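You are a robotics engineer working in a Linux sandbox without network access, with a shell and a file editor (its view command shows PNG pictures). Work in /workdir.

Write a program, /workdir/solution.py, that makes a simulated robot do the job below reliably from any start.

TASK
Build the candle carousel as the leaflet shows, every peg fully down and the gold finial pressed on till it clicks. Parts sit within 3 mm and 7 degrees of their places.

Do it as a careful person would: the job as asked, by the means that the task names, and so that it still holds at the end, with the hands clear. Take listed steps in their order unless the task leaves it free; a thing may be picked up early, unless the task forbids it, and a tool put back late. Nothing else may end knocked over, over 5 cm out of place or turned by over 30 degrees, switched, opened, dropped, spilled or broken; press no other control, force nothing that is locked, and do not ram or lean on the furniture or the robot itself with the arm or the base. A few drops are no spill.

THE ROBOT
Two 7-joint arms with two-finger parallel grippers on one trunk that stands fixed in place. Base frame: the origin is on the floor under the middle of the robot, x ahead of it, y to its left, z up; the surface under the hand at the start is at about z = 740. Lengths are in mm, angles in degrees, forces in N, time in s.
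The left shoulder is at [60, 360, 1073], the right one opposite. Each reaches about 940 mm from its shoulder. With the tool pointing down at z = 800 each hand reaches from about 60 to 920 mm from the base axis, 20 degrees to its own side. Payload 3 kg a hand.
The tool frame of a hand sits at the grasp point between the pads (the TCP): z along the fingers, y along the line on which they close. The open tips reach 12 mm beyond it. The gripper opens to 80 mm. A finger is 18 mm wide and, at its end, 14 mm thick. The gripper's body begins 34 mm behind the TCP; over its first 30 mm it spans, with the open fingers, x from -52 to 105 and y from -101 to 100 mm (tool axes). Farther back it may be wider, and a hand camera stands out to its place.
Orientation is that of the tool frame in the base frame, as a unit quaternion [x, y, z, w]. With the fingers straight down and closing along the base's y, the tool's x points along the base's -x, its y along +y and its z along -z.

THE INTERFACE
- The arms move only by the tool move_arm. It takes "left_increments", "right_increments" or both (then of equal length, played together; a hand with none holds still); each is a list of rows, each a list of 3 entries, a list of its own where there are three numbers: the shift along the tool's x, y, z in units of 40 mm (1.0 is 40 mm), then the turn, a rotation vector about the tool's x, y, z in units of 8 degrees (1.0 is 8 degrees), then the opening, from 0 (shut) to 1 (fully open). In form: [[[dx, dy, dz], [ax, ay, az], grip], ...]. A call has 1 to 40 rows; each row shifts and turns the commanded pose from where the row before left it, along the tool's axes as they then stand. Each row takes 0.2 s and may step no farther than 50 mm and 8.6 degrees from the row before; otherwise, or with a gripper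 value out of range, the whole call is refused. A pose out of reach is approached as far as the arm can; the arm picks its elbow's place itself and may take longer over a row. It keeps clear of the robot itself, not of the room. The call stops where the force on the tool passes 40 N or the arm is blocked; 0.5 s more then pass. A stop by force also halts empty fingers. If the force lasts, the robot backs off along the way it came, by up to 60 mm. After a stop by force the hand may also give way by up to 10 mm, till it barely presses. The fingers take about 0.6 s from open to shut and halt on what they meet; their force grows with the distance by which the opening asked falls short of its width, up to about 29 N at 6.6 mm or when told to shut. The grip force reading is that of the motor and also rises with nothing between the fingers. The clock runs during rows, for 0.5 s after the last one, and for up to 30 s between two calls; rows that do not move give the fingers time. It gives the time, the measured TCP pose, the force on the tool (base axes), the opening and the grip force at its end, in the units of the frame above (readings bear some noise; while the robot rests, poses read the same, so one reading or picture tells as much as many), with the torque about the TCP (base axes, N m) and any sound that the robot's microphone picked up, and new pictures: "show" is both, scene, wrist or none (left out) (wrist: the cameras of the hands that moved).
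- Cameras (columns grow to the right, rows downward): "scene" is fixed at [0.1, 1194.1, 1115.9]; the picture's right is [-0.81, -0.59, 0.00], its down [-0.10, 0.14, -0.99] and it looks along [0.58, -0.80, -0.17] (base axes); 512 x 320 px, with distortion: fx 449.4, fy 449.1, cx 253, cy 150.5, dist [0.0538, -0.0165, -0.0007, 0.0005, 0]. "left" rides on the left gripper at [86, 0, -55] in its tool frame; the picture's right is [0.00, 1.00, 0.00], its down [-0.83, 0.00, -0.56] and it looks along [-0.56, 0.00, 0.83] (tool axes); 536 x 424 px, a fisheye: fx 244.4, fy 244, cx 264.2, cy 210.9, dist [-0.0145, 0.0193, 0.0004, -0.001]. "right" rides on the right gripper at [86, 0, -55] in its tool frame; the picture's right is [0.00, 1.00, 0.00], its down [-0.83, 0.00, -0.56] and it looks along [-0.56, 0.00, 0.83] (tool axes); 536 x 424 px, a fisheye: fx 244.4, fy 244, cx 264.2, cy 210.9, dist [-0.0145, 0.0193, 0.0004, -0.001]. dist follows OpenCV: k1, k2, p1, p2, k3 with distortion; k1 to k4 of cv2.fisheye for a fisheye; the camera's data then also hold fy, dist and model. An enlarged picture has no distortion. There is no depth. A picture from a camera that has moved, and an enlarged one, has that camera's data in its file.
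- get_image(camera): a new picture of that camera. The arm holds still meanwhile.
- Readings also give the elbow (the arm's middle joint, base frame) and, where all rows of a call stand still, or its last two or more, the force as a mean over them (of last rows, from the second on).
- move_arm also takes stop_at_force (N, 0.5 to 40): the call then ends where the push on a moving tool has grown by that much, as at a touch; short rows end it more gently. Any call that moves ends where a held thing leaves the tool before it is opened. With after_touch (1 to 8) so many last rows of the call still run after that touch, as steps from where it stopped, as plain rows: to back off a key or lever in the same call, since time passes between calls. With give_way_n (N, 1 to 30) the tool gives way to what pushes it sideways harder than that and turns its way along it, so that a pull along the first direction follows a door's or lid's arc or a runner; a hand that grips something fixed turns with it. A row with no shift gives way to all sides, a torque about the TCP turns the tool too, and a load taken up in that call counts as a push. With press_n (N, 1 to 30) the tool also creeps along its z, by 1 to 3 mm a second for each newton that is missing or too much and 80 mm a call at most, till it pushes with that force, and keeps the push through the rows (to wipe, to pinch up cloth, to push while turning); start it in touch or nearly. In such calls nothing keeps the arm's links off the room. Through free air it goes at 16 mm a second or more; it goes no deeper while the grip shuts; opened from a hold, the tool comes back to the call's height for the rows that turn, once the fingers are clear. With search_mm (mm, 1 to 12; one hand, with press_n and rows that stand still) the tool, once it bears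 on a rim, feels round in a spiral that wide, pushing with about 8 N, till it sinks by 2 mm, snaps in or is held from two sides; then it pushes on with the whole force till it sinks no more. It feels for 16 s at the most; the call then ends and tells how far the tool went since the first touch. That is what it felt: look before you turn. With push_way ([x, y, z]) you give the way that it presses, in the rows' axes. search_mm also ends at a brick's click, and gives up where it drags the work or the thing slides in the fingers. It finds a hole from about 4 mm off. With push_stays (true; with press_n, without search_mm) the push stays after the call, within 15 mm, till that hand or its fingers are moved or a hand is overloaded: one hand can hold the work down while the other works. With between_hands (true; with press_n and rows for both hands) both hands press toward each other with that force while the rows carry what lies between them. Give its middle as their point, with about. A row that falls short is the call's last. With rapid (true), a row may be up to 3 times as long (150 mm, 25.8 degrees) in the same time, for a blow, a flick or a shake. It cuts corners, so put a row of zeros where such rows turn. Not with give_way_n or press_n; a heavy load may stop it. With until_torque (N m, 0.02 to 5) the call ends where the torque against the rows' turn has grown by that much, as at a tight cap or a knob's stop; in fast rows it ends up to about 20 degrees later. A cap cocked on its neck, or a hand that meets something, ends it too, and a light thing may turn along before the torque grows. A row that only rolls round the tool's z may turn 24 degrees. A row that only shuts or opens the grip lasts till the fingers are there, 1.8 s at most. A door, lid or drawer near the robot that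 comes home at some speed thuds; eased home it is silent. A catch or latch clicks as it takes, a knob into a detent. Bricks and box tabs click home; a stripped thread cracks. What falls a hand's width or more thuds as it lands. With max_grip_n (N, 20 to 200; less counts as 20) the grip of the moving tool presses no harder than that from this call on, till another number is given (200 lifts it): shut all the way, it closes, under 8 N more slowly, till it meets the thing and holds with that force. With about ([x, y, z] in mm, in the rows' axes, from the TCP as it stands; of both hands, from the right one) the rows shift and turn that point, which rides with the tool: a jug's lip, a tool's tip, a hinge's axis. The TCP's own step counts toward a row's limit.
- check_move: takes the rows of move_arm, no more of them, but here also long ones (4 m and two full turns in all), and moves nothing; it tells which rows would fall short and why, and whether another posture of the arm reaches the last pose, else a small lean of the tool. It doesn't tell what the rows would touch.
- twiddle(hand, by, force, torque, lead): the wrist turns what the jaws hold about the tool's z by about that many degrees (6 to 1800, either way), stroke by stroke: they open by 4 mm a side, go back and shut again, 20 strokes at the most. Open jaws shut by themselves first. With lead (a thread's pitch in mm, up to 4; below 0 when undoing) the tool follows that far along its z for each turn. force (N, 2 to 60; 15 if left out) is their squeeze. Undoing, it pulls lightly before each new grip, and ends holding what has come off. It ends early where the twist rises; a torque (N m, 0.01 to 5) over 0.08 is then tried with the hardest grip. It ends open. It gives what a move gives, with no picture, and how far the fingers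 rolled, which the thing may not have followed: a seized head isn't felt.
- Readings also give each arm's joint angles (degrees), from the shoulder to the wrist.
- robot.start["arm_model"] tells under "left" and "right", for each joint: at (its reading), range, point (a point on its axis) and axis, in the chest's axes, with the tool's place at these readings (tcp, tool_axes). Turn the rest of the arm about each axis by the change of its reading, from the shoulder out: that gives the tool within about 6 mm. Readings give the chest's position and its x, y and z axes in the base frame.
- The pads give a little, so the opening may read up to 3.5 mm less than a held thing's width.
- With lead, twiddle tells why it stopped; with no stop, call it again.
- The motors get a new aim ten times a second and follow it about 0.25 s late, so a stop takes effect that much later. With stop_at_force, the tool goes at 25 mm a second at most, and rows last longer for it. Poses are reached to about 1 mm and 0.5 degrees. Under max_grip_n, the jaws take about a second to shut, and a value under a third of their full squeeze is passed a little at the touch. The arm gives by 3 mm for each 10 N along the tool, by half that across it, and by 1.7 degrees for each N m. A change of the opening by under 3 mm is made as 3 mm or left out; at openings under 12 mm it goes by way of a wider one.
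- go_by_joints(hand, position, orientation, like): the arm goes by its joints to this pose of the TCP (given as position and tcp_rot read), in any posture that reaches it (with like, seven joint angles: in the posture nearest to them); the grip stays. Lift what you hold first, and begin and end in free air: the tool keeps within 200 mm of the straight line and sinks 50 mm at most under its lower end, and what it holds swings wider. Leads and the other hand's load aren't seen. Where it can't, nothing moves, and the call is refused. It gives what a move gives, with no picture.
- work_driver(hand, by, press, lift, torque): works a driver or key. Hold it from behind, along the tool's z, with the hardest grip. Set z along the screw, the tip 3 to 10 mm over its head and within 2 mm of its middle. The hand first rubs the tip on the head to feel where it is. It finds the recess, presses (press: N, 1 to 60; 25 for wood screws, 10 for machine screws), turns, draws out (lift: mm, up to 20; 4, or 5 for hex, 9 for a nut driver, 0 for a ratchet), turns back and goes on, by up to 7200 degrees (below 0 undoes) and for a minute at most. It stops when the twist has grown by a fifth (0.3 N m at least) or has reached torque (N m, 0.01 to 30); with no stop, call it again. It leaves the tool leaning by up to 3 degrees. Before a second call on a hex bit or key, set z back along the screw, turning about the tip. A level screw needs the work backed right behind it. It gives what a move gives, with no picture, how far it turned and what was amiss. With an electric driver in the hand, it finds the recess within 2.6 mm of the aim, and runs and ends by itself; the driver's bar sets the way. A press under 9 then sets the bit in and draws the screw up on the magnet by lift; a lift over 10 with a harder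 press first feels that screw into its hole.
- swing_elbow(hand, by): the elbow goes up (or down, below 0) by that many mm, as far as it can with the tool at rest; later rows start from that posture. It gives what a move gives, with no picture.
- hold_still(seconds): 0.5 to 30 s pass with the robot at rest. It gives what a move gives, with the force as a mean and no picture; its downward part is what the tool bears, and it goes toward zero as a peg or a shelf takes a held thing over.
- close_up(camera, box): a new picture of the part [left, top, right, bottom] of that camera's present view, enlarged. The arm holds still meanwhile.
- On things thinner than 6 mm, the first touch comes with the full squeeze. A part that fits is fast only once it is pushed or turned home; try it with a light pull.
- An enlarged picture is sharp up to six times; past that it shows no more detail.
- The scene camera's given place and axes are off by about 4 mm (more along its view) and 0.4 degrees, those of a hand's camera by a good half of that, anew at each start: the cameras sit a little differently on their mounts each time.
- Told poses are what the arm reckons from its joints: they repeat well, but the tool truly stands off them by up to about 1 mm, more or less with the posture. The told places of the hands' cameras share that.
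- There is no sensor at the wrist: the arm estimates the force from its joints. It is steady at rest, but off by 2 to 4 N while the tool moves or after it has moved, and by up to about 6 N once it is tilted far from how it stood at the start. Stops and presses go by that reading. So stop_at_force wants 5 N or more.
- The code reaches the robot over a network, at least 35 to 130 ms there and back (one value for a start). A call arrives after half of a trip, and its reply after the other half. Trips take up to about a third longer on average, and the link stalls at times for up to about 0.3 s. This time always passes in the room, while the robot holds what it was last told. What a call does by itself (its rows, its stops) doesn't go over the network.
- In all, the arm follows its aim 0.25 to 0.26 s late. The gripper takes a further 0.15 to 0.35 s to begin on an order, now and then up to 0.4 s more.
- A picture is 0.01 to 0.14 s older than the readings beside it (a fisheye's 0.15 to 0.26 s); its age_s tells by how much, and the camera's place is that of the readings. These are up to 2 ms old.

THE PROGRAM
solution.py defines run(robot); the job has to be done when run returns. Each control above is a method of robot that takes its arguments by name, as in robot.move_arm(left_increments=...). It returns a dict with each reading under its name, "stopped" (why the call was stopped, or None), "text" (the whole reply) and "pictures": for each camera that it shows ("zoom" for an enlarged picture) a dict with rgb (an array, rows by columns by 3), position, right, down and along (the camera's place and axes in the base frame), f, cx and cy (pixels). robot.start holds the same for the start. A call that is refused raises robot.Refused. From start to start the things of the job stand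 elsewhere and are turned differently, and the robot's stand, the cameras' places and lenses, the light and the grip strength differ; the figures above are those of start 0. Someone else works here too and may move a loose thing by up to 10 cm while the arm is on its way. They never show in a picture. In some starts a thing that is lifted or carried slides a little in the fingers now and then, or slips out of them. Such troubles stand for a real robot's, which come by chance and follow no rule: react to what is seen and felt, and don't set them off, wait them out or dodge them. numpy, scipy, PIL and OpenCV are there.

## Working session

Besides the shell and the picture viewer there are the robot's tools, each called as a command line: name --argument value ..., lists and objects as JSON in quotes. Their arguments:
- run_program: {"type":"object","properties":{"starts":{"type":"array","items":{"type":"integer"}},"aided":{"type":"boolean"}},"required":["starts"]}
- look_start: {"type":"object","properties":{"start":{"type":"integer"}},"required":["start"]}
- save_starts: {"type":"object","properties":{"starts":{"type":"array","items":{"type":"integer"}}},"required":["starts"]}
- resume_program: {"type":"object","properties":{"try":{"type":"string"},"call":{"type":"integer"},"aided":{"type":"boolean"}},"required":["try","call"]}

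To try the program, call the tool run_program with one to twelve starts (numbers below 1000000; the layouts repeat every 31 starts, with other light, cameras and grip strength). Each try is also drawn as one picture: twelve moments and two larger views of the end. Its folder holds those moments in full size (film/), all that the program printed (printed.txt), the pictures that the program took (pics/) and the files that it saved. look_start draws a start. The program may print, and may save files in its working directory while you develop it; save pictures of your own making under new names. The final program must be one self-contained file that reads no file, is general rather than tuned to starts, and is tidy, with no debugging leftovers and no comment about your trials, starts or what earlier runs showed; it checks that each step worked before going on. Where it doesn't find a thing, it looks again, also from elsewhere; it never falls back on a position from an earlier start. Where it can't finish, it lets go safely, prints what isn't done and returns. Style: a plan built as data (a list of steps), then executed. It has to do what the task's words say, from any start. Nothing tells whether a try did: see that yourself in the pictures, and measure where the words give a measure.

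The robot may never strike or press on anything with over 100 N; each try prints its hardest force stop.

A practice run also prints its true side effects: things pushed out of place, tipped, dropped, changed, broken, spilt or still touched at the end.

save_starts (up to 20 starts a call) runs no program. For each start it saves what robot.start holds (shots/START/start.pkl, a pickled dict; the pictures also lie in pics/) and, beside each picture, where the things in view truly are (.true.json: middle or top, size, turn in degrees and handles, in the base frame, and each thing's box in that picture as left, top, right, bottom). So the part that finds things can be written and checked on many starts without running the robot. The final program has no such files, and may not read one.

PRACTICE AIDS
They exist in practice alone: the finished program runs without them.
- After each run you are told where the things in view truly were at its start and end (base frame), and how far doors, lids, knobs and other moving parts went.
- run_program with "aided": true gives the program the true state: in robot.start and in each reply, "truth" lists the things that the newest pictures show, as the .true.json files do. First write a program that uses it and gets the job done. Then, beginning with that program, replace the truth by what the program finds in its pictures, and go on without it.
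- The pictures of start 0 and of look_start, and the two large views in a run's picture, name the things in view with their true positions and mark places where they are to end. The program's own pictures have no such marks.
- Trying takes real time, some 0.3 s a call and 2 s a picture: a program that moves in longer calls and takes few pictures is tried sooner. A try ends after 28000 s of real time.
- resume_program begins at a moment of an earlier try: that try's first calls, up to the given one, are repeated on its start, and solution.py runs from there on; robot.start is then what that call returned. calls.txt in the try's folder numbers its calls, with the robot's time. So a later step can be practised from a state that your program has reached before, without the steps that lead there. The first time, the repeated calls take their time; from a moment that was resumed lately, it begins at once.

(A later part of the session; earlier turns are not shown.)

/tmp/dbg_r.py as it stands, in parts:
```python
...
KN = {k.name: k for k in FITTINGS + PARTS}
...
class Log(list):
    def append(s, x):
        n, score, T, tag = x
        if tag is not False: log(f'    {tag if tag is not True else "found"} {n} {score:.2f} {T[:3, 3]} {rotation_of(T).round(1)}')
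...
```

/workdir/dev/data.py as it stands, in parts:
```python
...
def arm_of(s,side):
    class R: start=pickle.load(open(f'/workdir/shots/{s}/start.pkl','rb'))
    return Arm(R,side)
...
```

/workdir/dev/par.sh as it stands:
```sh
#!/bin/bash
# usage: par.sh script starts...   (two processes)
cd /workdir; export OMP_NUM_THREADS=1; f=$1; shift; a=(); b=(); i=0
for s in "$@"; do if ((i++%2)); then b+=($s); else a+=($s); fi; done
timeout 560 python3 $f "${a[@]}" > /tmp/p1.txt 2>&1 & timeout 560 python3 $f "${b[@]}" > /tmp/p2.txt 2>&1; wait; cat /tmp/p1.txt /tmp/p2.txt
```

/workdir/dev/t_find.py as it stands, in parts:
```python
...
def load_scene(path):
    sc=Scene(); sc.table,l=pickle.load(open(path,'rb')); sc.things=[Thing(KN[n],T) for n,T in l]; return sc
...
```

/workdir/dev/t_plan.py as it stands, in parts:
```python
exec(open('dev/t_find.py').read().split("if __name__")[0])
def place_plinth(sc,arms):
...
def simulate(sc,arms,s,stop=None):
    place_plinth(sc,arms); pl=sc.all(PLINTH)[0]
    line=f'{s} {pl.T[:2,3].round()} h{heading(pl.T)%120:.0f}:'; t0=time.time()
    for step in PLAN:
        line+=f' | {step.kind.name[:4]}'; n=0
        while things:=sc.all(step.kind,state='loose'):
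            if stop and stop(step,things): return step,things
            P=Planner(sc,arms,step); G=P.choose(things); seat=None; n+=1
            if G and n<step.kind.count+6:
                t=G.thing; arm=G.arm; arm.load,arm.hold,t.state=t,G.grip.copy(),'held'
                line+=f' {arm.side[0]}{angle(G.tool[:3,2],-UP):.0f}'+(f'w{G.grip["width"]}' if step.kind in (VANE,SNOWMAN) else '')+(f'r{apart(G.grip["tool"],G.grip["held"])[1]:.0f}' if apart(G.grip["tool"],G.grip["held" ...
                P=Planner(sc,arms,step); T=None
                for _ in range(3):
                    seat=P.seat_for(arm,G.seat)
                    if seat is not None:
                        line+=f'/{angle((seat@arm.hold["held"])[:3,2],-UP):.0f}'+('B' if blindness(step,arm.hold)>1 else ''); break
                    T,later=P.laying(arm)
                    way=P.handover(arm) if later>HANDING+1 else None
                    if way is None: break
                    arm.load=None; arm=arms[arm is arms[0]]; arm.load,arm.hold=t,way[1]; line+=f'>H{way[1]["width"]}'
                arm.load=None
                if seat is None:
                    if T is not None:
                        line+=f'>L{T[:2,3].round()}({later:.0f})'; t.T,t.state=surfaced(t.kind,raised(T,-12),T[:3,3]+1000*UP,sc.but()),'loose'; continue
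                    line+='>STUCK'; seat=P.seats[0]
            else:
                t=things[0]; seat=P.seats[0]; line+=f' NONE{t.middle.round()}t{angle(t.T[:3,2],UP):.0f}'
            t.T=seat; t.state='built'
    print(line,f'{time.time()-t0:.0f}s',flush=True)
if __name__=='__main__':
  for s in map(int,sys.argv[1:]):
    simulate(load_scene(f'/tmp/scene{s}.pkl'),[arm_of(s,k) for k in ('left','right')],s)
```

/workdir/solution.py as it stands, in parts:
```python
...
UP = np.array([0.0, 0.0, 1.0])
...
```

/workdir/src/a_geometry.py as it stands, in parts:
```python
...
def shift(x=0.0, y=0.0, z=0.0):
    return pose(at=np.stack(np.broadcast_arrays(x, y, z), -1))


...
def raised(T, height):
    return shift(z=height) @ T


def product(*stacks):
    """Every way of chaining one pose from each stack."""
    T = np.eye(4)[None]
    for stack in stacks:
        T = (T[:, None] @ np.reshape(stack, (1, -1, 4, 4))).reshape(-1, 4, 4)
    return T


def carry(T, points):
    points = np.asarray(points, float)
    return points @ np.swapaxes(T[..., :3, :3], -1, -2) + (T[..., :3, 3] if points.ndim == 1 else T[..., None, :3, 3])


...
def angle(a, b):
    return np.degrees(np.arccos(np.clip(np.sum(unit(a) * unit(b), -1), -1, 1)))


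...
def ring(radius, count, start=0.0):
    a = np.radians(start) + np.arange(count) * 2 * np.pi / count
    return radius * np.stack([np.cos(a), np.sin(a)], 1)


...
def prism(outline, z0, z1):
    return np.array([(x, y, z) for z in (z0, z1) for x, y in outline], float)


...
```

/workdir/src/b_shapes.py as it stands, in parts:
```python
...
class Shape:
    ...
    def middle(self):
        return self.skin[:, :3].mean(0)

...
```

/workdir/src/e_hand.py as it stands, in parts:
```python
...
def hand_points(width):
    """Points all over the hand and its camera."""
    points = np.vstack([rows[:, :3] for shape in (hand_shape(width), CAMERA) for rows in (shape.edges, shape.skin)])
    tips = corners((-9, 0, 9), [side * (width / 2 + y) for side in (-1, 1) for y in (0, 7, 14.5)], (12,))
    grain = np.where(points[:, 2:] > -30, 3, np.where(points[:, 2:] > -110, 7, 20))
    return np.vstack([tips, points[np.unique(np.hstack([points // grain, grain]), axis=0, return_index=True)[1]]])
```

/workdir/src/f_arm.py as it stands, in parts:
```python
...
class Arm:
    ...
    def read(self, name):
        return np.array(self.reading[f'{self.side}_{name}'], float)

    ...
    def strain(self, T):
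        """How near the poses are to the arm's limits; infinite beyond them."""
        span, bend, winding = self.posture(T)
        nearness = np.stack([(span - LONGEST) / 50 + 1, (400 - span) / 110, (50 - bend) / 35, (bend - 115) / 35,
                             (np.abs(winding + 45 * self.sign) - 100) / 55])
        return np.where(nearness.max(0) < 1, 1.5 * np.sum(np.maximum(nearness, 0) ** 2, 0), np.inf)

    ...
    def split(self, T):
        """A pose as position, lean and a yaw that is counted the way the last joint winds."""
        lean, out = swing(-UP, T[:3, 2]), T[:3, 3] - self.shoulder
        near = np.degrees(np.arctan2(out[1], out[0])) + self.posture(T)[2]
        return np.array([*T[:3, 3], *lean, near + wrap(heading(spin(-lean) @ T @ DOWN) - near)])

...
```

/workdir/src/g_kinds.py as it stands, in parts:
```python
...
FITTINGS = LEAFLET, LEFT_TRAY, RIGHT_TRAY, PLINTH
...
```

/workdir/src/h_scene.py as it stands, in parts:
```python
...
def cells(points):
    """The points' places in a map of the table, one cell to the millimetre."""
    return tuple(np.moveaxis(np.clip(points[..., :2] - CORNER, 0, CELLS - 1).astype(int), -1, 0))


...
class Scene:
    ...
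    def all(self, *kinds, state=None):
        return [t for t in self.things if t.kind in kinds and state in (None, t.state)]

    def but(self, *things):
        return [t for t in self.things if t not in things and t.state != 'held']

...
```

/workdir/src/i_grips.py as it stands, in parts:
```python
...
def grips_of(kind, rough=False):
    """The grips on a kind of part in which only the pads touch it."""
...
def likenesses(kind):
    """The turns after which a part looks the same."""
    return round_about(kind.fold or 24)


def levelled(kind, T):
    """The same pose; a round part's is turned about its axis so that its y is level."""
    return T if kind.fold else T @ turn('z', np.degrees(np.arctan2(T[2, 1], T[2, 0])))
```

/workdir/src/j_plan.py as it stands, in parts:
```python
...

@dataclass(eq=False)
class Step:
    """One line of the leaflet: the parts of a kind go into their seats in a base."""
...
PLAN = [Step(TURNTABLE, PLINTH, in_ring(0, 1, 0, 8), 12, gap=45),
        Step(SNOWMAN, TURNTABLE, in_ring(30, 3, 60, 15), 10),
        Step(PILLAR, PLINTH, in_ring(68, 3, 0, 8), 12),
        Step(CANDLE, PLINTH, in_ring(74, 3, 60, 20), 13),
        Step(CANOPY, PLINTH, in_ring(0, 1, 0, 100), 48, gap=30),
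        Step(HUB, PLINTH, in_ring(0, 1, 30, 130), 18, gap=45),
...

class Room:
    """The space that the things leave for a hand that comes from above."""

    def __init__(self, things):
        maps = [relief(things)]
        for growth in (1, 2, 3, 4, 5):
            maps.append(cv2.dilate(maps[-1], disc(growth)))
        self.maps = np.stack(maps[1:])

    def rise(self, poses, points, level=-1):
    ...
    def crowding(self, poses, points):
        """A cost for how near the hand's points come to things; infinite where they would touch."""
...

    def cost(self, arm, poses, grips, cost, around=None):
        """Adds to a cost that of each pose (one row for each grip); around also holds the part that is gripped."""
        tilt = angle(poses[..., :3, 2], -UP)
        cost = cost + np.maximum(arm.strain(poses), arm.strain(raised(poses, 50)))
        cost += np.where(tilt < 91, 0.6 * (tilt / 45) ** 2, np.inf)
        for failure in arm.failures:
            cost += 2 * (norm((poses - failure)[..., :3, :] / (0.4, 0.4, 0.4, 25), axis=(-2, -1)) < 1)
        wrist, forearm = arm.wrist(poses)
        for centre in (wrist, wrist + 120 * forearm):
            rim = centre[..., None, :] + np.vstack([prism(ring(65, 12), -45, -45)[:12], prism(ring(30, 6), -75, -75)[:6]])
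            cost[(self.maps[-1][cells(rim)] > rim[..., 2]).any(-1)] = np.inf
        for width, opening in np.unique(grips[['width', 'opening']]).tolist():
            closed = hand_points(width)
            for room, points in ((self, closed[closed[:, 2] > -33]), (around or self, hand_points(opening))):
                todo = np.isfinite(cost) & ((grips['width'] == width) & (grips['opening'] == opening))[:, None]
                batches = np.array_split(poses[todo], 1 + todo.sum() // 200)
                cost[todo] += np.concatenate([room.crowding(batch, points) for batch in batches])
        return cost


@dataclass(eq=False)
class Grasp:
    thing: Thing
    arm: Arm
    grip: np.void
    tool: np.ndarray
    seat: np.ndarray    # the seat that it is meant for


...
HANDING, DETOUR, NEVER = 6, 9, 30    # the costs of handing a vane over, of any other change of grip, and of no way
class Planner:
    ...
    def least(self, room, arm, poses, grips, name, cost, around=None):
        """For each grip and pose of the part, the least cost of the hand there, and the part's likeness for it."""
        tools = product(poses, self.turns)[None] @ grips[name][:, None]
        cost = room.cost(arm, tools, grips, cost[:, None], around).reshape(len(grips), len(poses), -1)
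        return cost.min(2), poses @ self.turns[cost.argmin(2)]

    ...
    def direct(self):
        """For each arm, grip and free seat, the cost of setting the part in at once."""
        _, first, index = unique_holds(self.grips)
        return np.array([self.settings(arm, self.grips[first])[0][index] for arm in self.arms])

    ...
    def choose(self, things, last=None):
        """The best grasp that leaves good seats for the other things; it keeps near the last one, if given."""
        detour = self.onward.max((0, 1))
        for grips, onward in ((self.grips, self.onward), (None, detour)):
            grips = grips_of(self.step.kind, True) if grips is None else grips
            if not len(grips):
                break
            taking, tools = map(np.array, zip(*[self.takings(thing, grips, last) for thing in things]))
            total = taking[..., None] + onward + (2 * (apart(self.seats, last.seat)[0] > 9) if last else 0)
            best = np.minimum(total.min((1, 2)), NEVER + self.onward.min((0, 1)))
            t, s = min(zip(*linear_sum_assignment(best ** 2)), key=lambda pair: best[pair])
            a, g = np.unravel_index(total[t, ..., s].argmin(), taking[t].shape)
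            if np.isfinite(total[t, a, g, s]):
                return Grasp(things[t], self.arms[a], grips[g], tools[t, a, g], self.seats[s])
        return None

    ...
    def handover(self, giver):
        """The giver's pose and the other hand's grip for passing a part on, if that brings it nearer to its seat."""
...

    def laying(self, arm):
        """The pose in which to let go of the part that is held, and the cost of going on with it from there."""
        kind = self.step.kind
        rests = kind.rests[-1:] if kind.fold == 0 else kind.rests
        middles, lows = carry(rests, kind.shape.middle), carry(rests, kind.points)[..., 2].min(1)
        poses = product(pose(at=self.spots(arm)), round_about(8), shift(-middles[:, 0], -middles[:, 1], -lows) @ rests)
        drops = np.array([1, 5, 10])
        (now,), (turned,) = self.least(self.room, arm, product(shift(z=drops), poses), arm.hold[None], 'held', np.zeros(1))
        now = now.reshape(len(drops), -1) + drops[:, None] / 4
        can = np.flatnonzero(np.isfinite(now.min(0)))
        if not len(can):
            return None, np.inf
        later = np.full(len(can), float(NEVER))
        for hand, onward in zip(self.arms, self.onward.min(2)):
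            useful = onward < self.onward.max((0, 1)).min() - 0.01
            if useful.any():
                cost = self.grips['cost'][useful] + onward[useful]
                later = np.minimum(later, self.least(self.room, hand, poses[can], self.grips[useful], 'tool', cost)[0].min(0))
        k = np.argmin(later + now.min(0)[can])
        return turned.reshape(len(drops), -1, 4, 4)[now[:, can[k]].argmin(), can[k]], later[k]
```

```bash
cd /workdir; python3 - <<'E'
p='src/j_plan.py'; s=open(p).read()
old=s[s.index("    def cost(self, arm, poses, grips"):s.index("@dataclass(eq=False)\nclass Grasp")]
new='''    def cost(self, arm, poses, grips, cost, around=None):
        """Adds to a cost that of each pose (one row for each grip); the hand is to come in from a way back, around."""
        tilt = angle(poses[..., :3, 2], -UP)
        cost = np.where(tilt < 91, cost + 0.6 * (tilt / 45) ** 2, np.inf)
        todo = np.isfinite(cost)
        cost[todo] += self.arm_cost(arm, poses[todo])
        for width, opening in np.unique(grips[['width', 'opening']]).tolist():
            closed, opened = hand_points(width), hand_points(opening)
            checks = [(self, 0, opened[opened[:, 2] > 5]), (self, 0, closed[closed[:, 2] > -33]), (self, 0, opened)]
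            for room, back, points in checks + [(around, APPROACH, opened)] * bool(around):
                todo = np.isfinite(cost) & ((grips['width'] == width) & (grips['opening'] == opening))[:, None]
                batches = np.array_split(poses[todo] @ shift(z=-back), 1 + todo.sum() // 200)
                cost[todo] += np.concatenate([room.crowding(batch, points) for batch in batches]) * 0.7
        return cost

    def arm_cost(self, arm, poses):
        """A cost for the arm's strain and for earlier failures at the poses; infinite where it would touch things."""
        cost = np.maximum(arm.strain(poses), arm.strain(raised(poses, 50)))
        for failure in arm.failures:
            cost += 2 * (norm((poses - failure)[:, :3] / (0.4, 0.4, 0.4, 25), axis=(1, 2)) < 1)
        wrist, forearm = arm.wrist(poses)
        rim = np.vstack([prism(ring(65, 12), -45, -45)[:12], prism(ring(30, 6), -75, -75)[:6]])
        for centre in (wrist[:, None], (wrist + 120 * forearm)[:, None]):
            cost[(self.maps[-1][cells(centre + rim)] > (centre + rim)[..., 2]).any(1)] = np.inf
        return cost


'''
s=s.replace(old,new)
s=s.replace('''class Room:
''','''APPROACH = 22    # how far the fingers come in along their own line


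class Room:
''')
old=s[s.index("        later = np.full(len(can)"):]
new='''        later = np.full(len(can), float(NEVER))
        for hand, onward in zip(self.arms, (self.direct if final else self.onward).min(2)):
            useful = onward < DETOUR + self.direct.min()
            if useful.any():
                cost = self.grips['cost'][useful] + onward[useful]
                later = np.minimum(later, self.least(self.room, hand, poses[can], self.grips[useful], 'tool', cost)[0].min(0))
        k = np.argmin(later + now.min(0)[can])
        if final and later[k] > DETOUR + self.direct.min():
            return None
        return turned.reshape(len(drops), -1, 4, 4)[now[:, can[k]].argmin(), can[k]]
'''
s=s.replace(old,new).replace("return None, np.inf","return None")
s=s.replace('''    def laying(self, arm):
        """The pose in which to let go of the part that is held, and the cost of going on with it from there."""''','''    def laying(self, arm, final):
        """The pose in which to lay down the part that is held; if final, the next grip must be fit for setting it in."""''')
open(p,'w').write(s)
p='dev/t_plan.py'; s=open(p).read()
s=s.replace('''                    T,later=P.laying(arm)
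                    way=P.handover(arm) if later>HANDING+1 else None
                    if way is None: break
''','''                    T=P.laying(arm,True)
                    if T is not None: break
                    way=P.handover(arm)
                    if way is None: T=P.laying(arm,False); line+='!'; break
''').replace("({later:.0f})","")
open(p,'w').write(s)
E
dev/par.sh dev/t_plan.py 0 1 2 4 6 10 11 18 21 23 27 29 | sed 's/ | pill.* | fini/ fini/'
```

```text
0 [660.  39.] h117: | turn l31/30B | snow l31w19/30 r29w19/30 l45w19/45 fini r4/90 | vane r17w9r9^/0 l3w9/0 r20w9r9/15 r18w9/15 r20w9r9/15 r18w9/15B 14s
2 [608. 107.] h31: | turn l29/45B | snow l30w19/30 l29w19/30 l3w23>L[717. 227.] l19w19/75B fini r38/45 | vane l18w9/15 r18w9/15 l25w9r18/15 l8w9r18^/0 r25w9r18/15 r36w2r10^~>H9/0 16s
6 [683.   0.] h7: | turn l15/15B | snow r30w19/30 l30w19/30 l30w19/30 fini r7/90 | vane r18w9/15 r21w9r9/15 l10w9r9/0 r15w9r18^/0 l16w9r18^>L[703. 312.] l15w9r18^/15 NONE[ 565. -119.  753.]t73 16s
11 [684.   0.] h11: | turn l30/30B | snow l30w19/30 l30w19/30 NONE[729. 331. 758.]t93 fini r7/90 | vane r19w9/15 r19w9/15 r21w9r9/15 r7w9r9^/0 r19w9/15 r4w10r9^!>L[ 737. -384.] r29w2r10^~>H9/15 16s
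21 [684.   0.] h39: | turn l30/30B | snow l30w19/30 l1w19!>STUCK NONE[828. 378. 759.]t92 fini r6r15~>L[ 674. -516.] r39/45 | vane r18w9/15 r18w9r9^/15 r20w9r9/15 r31w9r18^/15 r37w2r20^~!>L[ 767. -457.] r8w2^~>H9/15 NONE[ 921. -253.  764.]t3 18s
27 [684.   0.] h21: | turn l15/15B | snow r30w19/30 l30w19/30 l28w19r30~>L[498. 100.] r19w19>L[530.  58.] l49w19/45 fini NONE[670. -90. 752.]t81 | vane r19w9/15 r21w9r9/15 r19w9/15 l23w9r18^/15 r39w2r20^~!>L[ 707. -237.] r8w2^~>H9/15 r17w10r45^~>L[ 708. -237.] r15w9r18^/0B 21s
1 [683.   0.] h11: | turn l15/15B | snow l48w19/45 l31w19/30 r24w19/75B fini r21/60B | vane r19w9/15 r4w9/0 r19w9/15 r19w9/15 r20w9r9/15 r8w10r36^~>L[ 614. -339.] r15w9r18^/0 14s
4 [677.  11.] h8: | turn l30/30B | snow l31w19/30 l0w23>L[662. 160.] l49w19/45 l30w60~>H19/60B fini r17/45 | vane r19w9/15 r19w9/15 r20w9r9/15 r21w9r9/15 r38w9r18/30B r30w10r30^~!>STUCK 17s
10 [631.   0.] h108: | turn l5/15B | snow r31w19/30 l30w19/30 l29w19/30 fini r8/90 | vane r18w9/15 r18w9/15 l3w9/0 l12w9/15 r17w10r45^~>L[ 708. -247.] r15w9r18^/0 NONE[ 517. -456.  750.]t80 17s
18 [684.   0.] h97: | turn l34/30B | snow r28w19/30 l30w19/30 l48w19/45 fini r35/45 | vane r19w9/15 r19w9/15 r4w9/0 r4w9/0 NONE[ 587. -230.  760.]t38 r28w10r30^~!>STUCK 15s
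23 [684.   0.] h110: | turn l15/15B | snow l45w19/45 r43w19/45 r29w19/30 fini r20/60B | vane r18w9/15 r18w9/15 r3w9/0 r20w9r9/15 r8w9r18^/15 r4w10r30^~!>L[ 644. -563.] r29w2r10^~>H9/15 17s
29 [614. 100.] h13: | turn l15/15B | snow l29w19/30 l47w19/45 l48w19/45 fini r8/75B | vane l18w9/15 l3w9/0 r18w9/15 r18w9/15 r20w9r9/15 r25w9r18/15 17s
```

```bash
cd /workdir; cat > dev/t_why.py <<'E'
exec(open('dev/t_plan.py').read().split("if __name__")[0])
def why(s,name,x,y):
    sc=load_scene(f'/tmp/scene{s}.pkl'); arms=[arm_of(s,k) for k in ('left','right')]
    t=min(sc.all(KN[name]),key=lambda t:norm(t.middle[:2]-(x,y)))
    order=[st.kind for st in PLAN]
    sc.things=[o for o in sc.things if o is t or o.kind not in order[:order.index(t.kind)+1]]
    room,around=Room(sc.but(t)),Room(sc.but())
    print(s,name,t.middle,'low',t.points[:,2].min().round(1),'z',t.T[:3,2],'x',t.T[:3,0])
    for rough in (False,True):
        g=grips_of(t.kind,rough); tools=product(levelled(t.kind,t.T),likenesses(t.kind))[None]@g['tool'][:,None]
        gi=np.repeat(np.arange(len(g)),tools.shape[1]); tools=tools.reshape(-1,4,4); ok=angle(tools[:,:3,2],-UP)<70
        tools,gi=tools[ok],gi[ok]; M=[]
        for i,T in zip(gi,tools):
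            c,o=hand_points(int(g['width'][i])),hand_points(int(g['opening'][i]))
            def m(r,P,pts):
                W=carry(P,pts); body=pts[:,2]<-33
                return (W[:,2]-r.maps[(2*body,)+cells(W)]-np.where(body,4,.7))
            mo=m(room,T,o); f=o[:,2]>-33
            M.append([m(room,T,c[c[:,2]>-33]).min(),mo[f].min(),mo[~f].min(),m(around,T@shift(z=-APPROACH),o).min()])
        M=np.array(M); A=np.array([room.arm_cost(a,tools) for a in arms]).min(0)
        print(' rough' if rough else ' fine',len(M),'closed,open,body,approach,arm',(M>0).sum(0),np.isfinite(A).sum(),'fingers&body',(M[:,:3]>0).all(1).sum(),'all',((M>0).all(1)&np.isfinite(A)).sum())
        for k in np.argsort(-M.min(1)+99*~np.isfinite(A))[:2]: print('    ',M[k],A[k].round(1),g['tool'][gi[k]][:3,3],tools[k][:3,2],g['width'][gi[k]])
if __name__=='__main__':
    for a in sys.argv[1:]:
        s,n,x,y=a.split(','); why(int(s),n,float(x),float(y))
E
OMP_NUM_THREADS=1 python3 dev/t_why.py 6,vane,565,-119 10,vane,517,-456 11,snowman,729,331 21,snowman,828,378 21,vane,921,-253
```

```text
Traceback (most recent call last):
  File "/workdir/dev/t_why.py", line 1, in <module>
    exec(open('dev/t_plan.py').read().split("if __name__")[0])
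    ~~~~^^^^^^^^^^^^^^^^^^^^^^^^^^^^^^^^^^^^^^^^^^^^^^^^^^^^^^
  File "<string>", line 1
    exec(open('dev/t_find.py').read().split("
                                            ^
SyntaxError: unterminated string literal (detected at line 1)
```

```bash
cd /workdir; sed -i '1s/.*/exec(open("dev\/t_plan.py").read().split("\\nif __name__")[0])/' dev/t_why.py; OMP_NUM_THREADS=1 python3 dev/t_why.py 6,vane,565,-119 10,vane,517,-456 11,snowman,729,331 21,snowman,828,378 21,vane,921,-253
```

```text
6 vane [ 565.25 -119.36  753.43] low 739.7 z [-0.96  0.03  0.29] x [ 0.03  1.   -0.01]
 fine 322 closed,open,body,approach,arm [33  2 36 41] 312 fingers&body 0 all 0
     [ 5.31  1.02 -4.01 15.62] 0.2 [ 86.   -12.72  -0.67] [-0.45  0.   -0.89] 2
     [ 5.31  1.02 -5.18 14.45] 0.0 [ 86.   -12.72  -0.67] [-0.45  0.   -0.89] 2
 rough 1557 closed,open,body,approach,arm [  0   0 309 276] 1445 fingers&body 0 all 0
     [-10.69 -10.49  -1.27  -2.63] 0.0 [ 17.64 -10.38   4.77] [-0.39 -0.32 -0.86] 10
     [-10.69 -10.49  -1.27  -2.63] 0.0 [ 17.64 -10.38   4.77] [-0.39 -0.32 -0.86] 10
10 vane [ 517.32 -456.24  749.53] low 739.0 z [-0.22 -0.96  0.17] x [-0.97  0.24  0.09]
 fine 229 closed,open,body,approach,arm [31  7 38 74] 170 fingers&body 0 all 0
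     [ 6.2   2.96 -1.28 12.24] 0.4 [ 86.   -12.72  -0.67] [-0.17 -0.31 -0.94] 2
     [ 6.2   2.96 -1.28 12.24] 0.4 [ 86.   -12.72  -0.67] [-0.17 -0.31 -0.94] 2
 rough 1511 closed,open,body,approach,arm [  0   0 250 448] 1188 fingers&body 0 all 0
     [-1.73 -3.77 10.17 16.16] 0.4 [33.   -9.09 10.25] [-0.    0.35 -0.94] 10
     [-1.89 -4.29 13.12 16.3 ] 0.4 [33.   -9.09 10.25] [-0.    0.35 -0.94] 10
11 snowman [728.96 331.45 758.39] low 747.3 z [-0.63 -0.78 -0.05] x [ 0.04  0.03 -1.  ]
 fine 438 closed,open,body,approach,arm [12  0  0  1] 284 fingers&body 0 all 0
     [ -7.93 -10.43 -29.67 -11.59] 0.0 [-7.93  0.   42.52] [-0.19  0.54 -0.82] 19
     [ -6.37  -8.86 -30.11  -4.54] 0.2 [ 8.  0. 42.] [-0.36  0.35 -0.87] 19
 rough 5228 closed,open,body,approach,arm [183 140  36 261] 3102 fingers&body 2 all 0
     [ 0.05 -1.65 18.26 16.26] 0.8 [ 8.5 -0.  38. ] [-0.17  0.2  -0.96] 19
     [ 0.05 -1.65 18.26 16.26] 0.0 [ 8.5 -0.  38. ] [-0.17  0.2  -0.96] 19
21 snowman [828.28 378.15 758.7 ] low 747.6 z [ 0.   -1.   -0.04] x [-0.2   0.04 -0.98]
 fine 438 closed,open,body,approach,arm [0 0 1 0] 110 fingers&body 0 all 0
     [-80.63 -83.35 -63.17 -78.86] 0.4 [-7.93  0.   22.52] [-0.    0.3  -0.95] 23
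     [-80.63 -83.35 -63.17 -78.86] 1.6 [ 7.93  0.   22.52] [-0.    0.3  -0.95] 23
 rough 5196 closed,open,body,approach,arm [ 58  68  61 321] 1405 fingers&body 1 all 0
     [-4.61 -4.62 36.08 20.59] 1.0 [ 8.23  0.   14.  ] [ 0.   -0.46 -0.89] 23
     [-8.11 -8.11 32.58 17.09] 1.0 [ 4.73  0.   14.  ] [ 0.   -0.46 -0.89] 23
21 vane [ 920.99 -252.63  764.15] low 750.6 z [ 0.   -0.05  1.  ] x [ 0.01 -1.   -0.05]
 fine 521 closed,open,body,approach,arm [210 205  72 202] 0 fingers&body 28 all 0
     [ 8.51  6.34 10.29 14.96] inf [23.   -2.47 12.61] [ 0.31  0.05 -0.95] 9
     [ 8.51  6.34 10.57 14.96] inf [23.   -2.47 12.61] [ 0.31  0.05 -0.95] 9
 rough 1608 closed,open,body,approach,arm [436 450 191 451] 245 fingers&body 92 all 0
     [-1.71 -1.83 -7.01 15.48] 1.9 [ 1.   -5.25 14.09] [ 0.5   0.05 -0.87] 10
     [ 0.79  2.24 -7.47 17.13] 2.2 [25.   -5.25 14.09] [ 0.5   0.05 -0.87] 10
```

```bash
cd /workdir; grep -h ' grip \| base \| check \| review \| down ' runs/01[3-8]*/log.txt | awk '{print $2,$3,$4}' | sort | awk '{k=$1" "$2; a[k]=a[k]" "$3} END{for(k in a) print k":"a[k]}' | sort; python3 - <<'E'
exec(open('/workdir/dev/t_find.py').read().split("if __name__")[0])
for s in [0,1,2,4,6,10,11,18,21,23,27,29]:
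    sc=load_scene(f'/tmp/scene{s}.pkl'); i,j=np.nonzero(sc.table); print(s,i.min()+250,i.max()+250,j.min()-900,j.max()-900,[(t.kind.name,t.T[:2,3].round()) for t in sc.all(*FITTINGS)])
E
```

```text
base hub: 0.51 0.55 0.57 0.65 0.68
base plinth: 0.48 0.49 0.51 0.53 0.57 0.58 0.58 0.60 0.60
base turntable: 0.21 0.39 0.43 0.44 0.56 0.61
check candle: 0.40 0.42 0.50
check finial: 0.36
check hub: 0.23
check pillar: 0.29 0.51 0.71
check snowman: 0.01 0.04 0.16 0.19 0.35
check turntable: 0.58 0.61 0.70
check vane: 0.05 0.22 0.47 0.52
down candle: 0.00 0.00 0.00
down finial: 0.00
down hub: 0.00
down pillar: 0.00 0.00 0.00
down snowman: 0.00 0.00 0.00 0.00 0.00
down turntable: 0.00 0.00 0.00
down vane: 0.00 0.00 0.00 0.00
grip candle: 0.48 0.49 0.56 0.57 0.57 0.61 0.62
grip finial: 0.34 0.52
grip hub: 0.70 0.86
grip pillar: 0.55 0.67 0.67 0.69 0.69 0.71
grip snowman: 0.31 0.32 0.35 0.39 0.44 0.44 0.45 0.49 0.51 0.52 0.52 0.62
grip turntable: 0.58 0.67 0.67 0.68 0.69 0.69
grip vane: 0.31 0.32 0.37 0.43 0.47 0.49 0.59 0.61 0.67
review candle: 0.75 0.77 0.80 0.81
review finial: 0.79
review hub: 0.92
review pillar: 0.84 0.86 0.88
review snowman: 0.67 0.67 0.68 0.72 0.73 0.74 0.78
review turntable: 0.81 0.87 0.90
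review vane: 0.70 0.73 0.74 0.75 0.76
0 538 1152 -512 600 [('leaflet', array([927.,  97.])), ('left tray', array([745., 400.])), ('right tray', array([ 741., -223.])), ('plinth', array([739.,  98.]))]
1 542 1152 -600 592 [('leaflet', array([930.,  24.])), ('left tray', array([752., 268.])), ('right tray', array([ 742., -316.])), ('plinth', array([683., -20.]))]
2 540 1152 -468 600 [('leaflet', array([926.,  84.])), ('left tray', array([745., 450.])), ('right tray', array([ 717., -137.])), ('plinth', array([761., 139.]))]
4 536 1152 -562 600 [('leaflet', array([921.,  38.])), ('left tray', array([745., 349.])), ('right tray', array([ 727., -227.])), ('plinth', array([724.,  50.]))]
6 436 1152 -560 600 [('leaflet', array([829.,  83.])), ('left tray', array([645., 349.])), ('right tray', array([ 626., -249.])), ('plinth', array([691.,  65.]))]
10 434 1152 -600 598 [('leaflet', array([833., -11.])), ('left tray', array([644., 301.])), ('right tray', array([ 639., -303.])), ('plinth', array([631.,  19.]))]
11 536 1152 -600 592 [('leaflet', array([926.,   0.])), ('left tray', array([712., 274.])), ('right tray', array([ 723., -319.])), ('plinth', array([777.,  -1.]))]
18 540 1152 -600 596 [('leaflet', array([928., -51.])), ('left tray', array([744., 282.])), ('right tray', array([ 744., -291.])), ('plinth', array([689.,  -1.]))]
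21 590 1152 -600 594 [('leaflet', array([972.,  -7.])), ('left tray', array([801., 282.])), ('right tray', array([ 795., -310.])), ('plinth', array([784., -10.]))]
23 544 1152 -600 596 [('leaflet', array([928.,   4.])), ('left tray', array([734., 277.])), ('right tray', array([ 729., -311.])), ('plinth', array([730., -37.]))]
27 434 1152 -566 600 [('leaflet', array([822.,  64.])), ('left tray', array([650., 342.])), ('right tray', array([ 636., -261.])), ('plinth', array([690.,  50.]))]
29 538 1152 -468 600 [('leaflet', array([928., 140.])), ('left tray', array([747., 461.])), ('right tray', array([ 745., -161.])), ('plinth', array([725., 159.]))]
```

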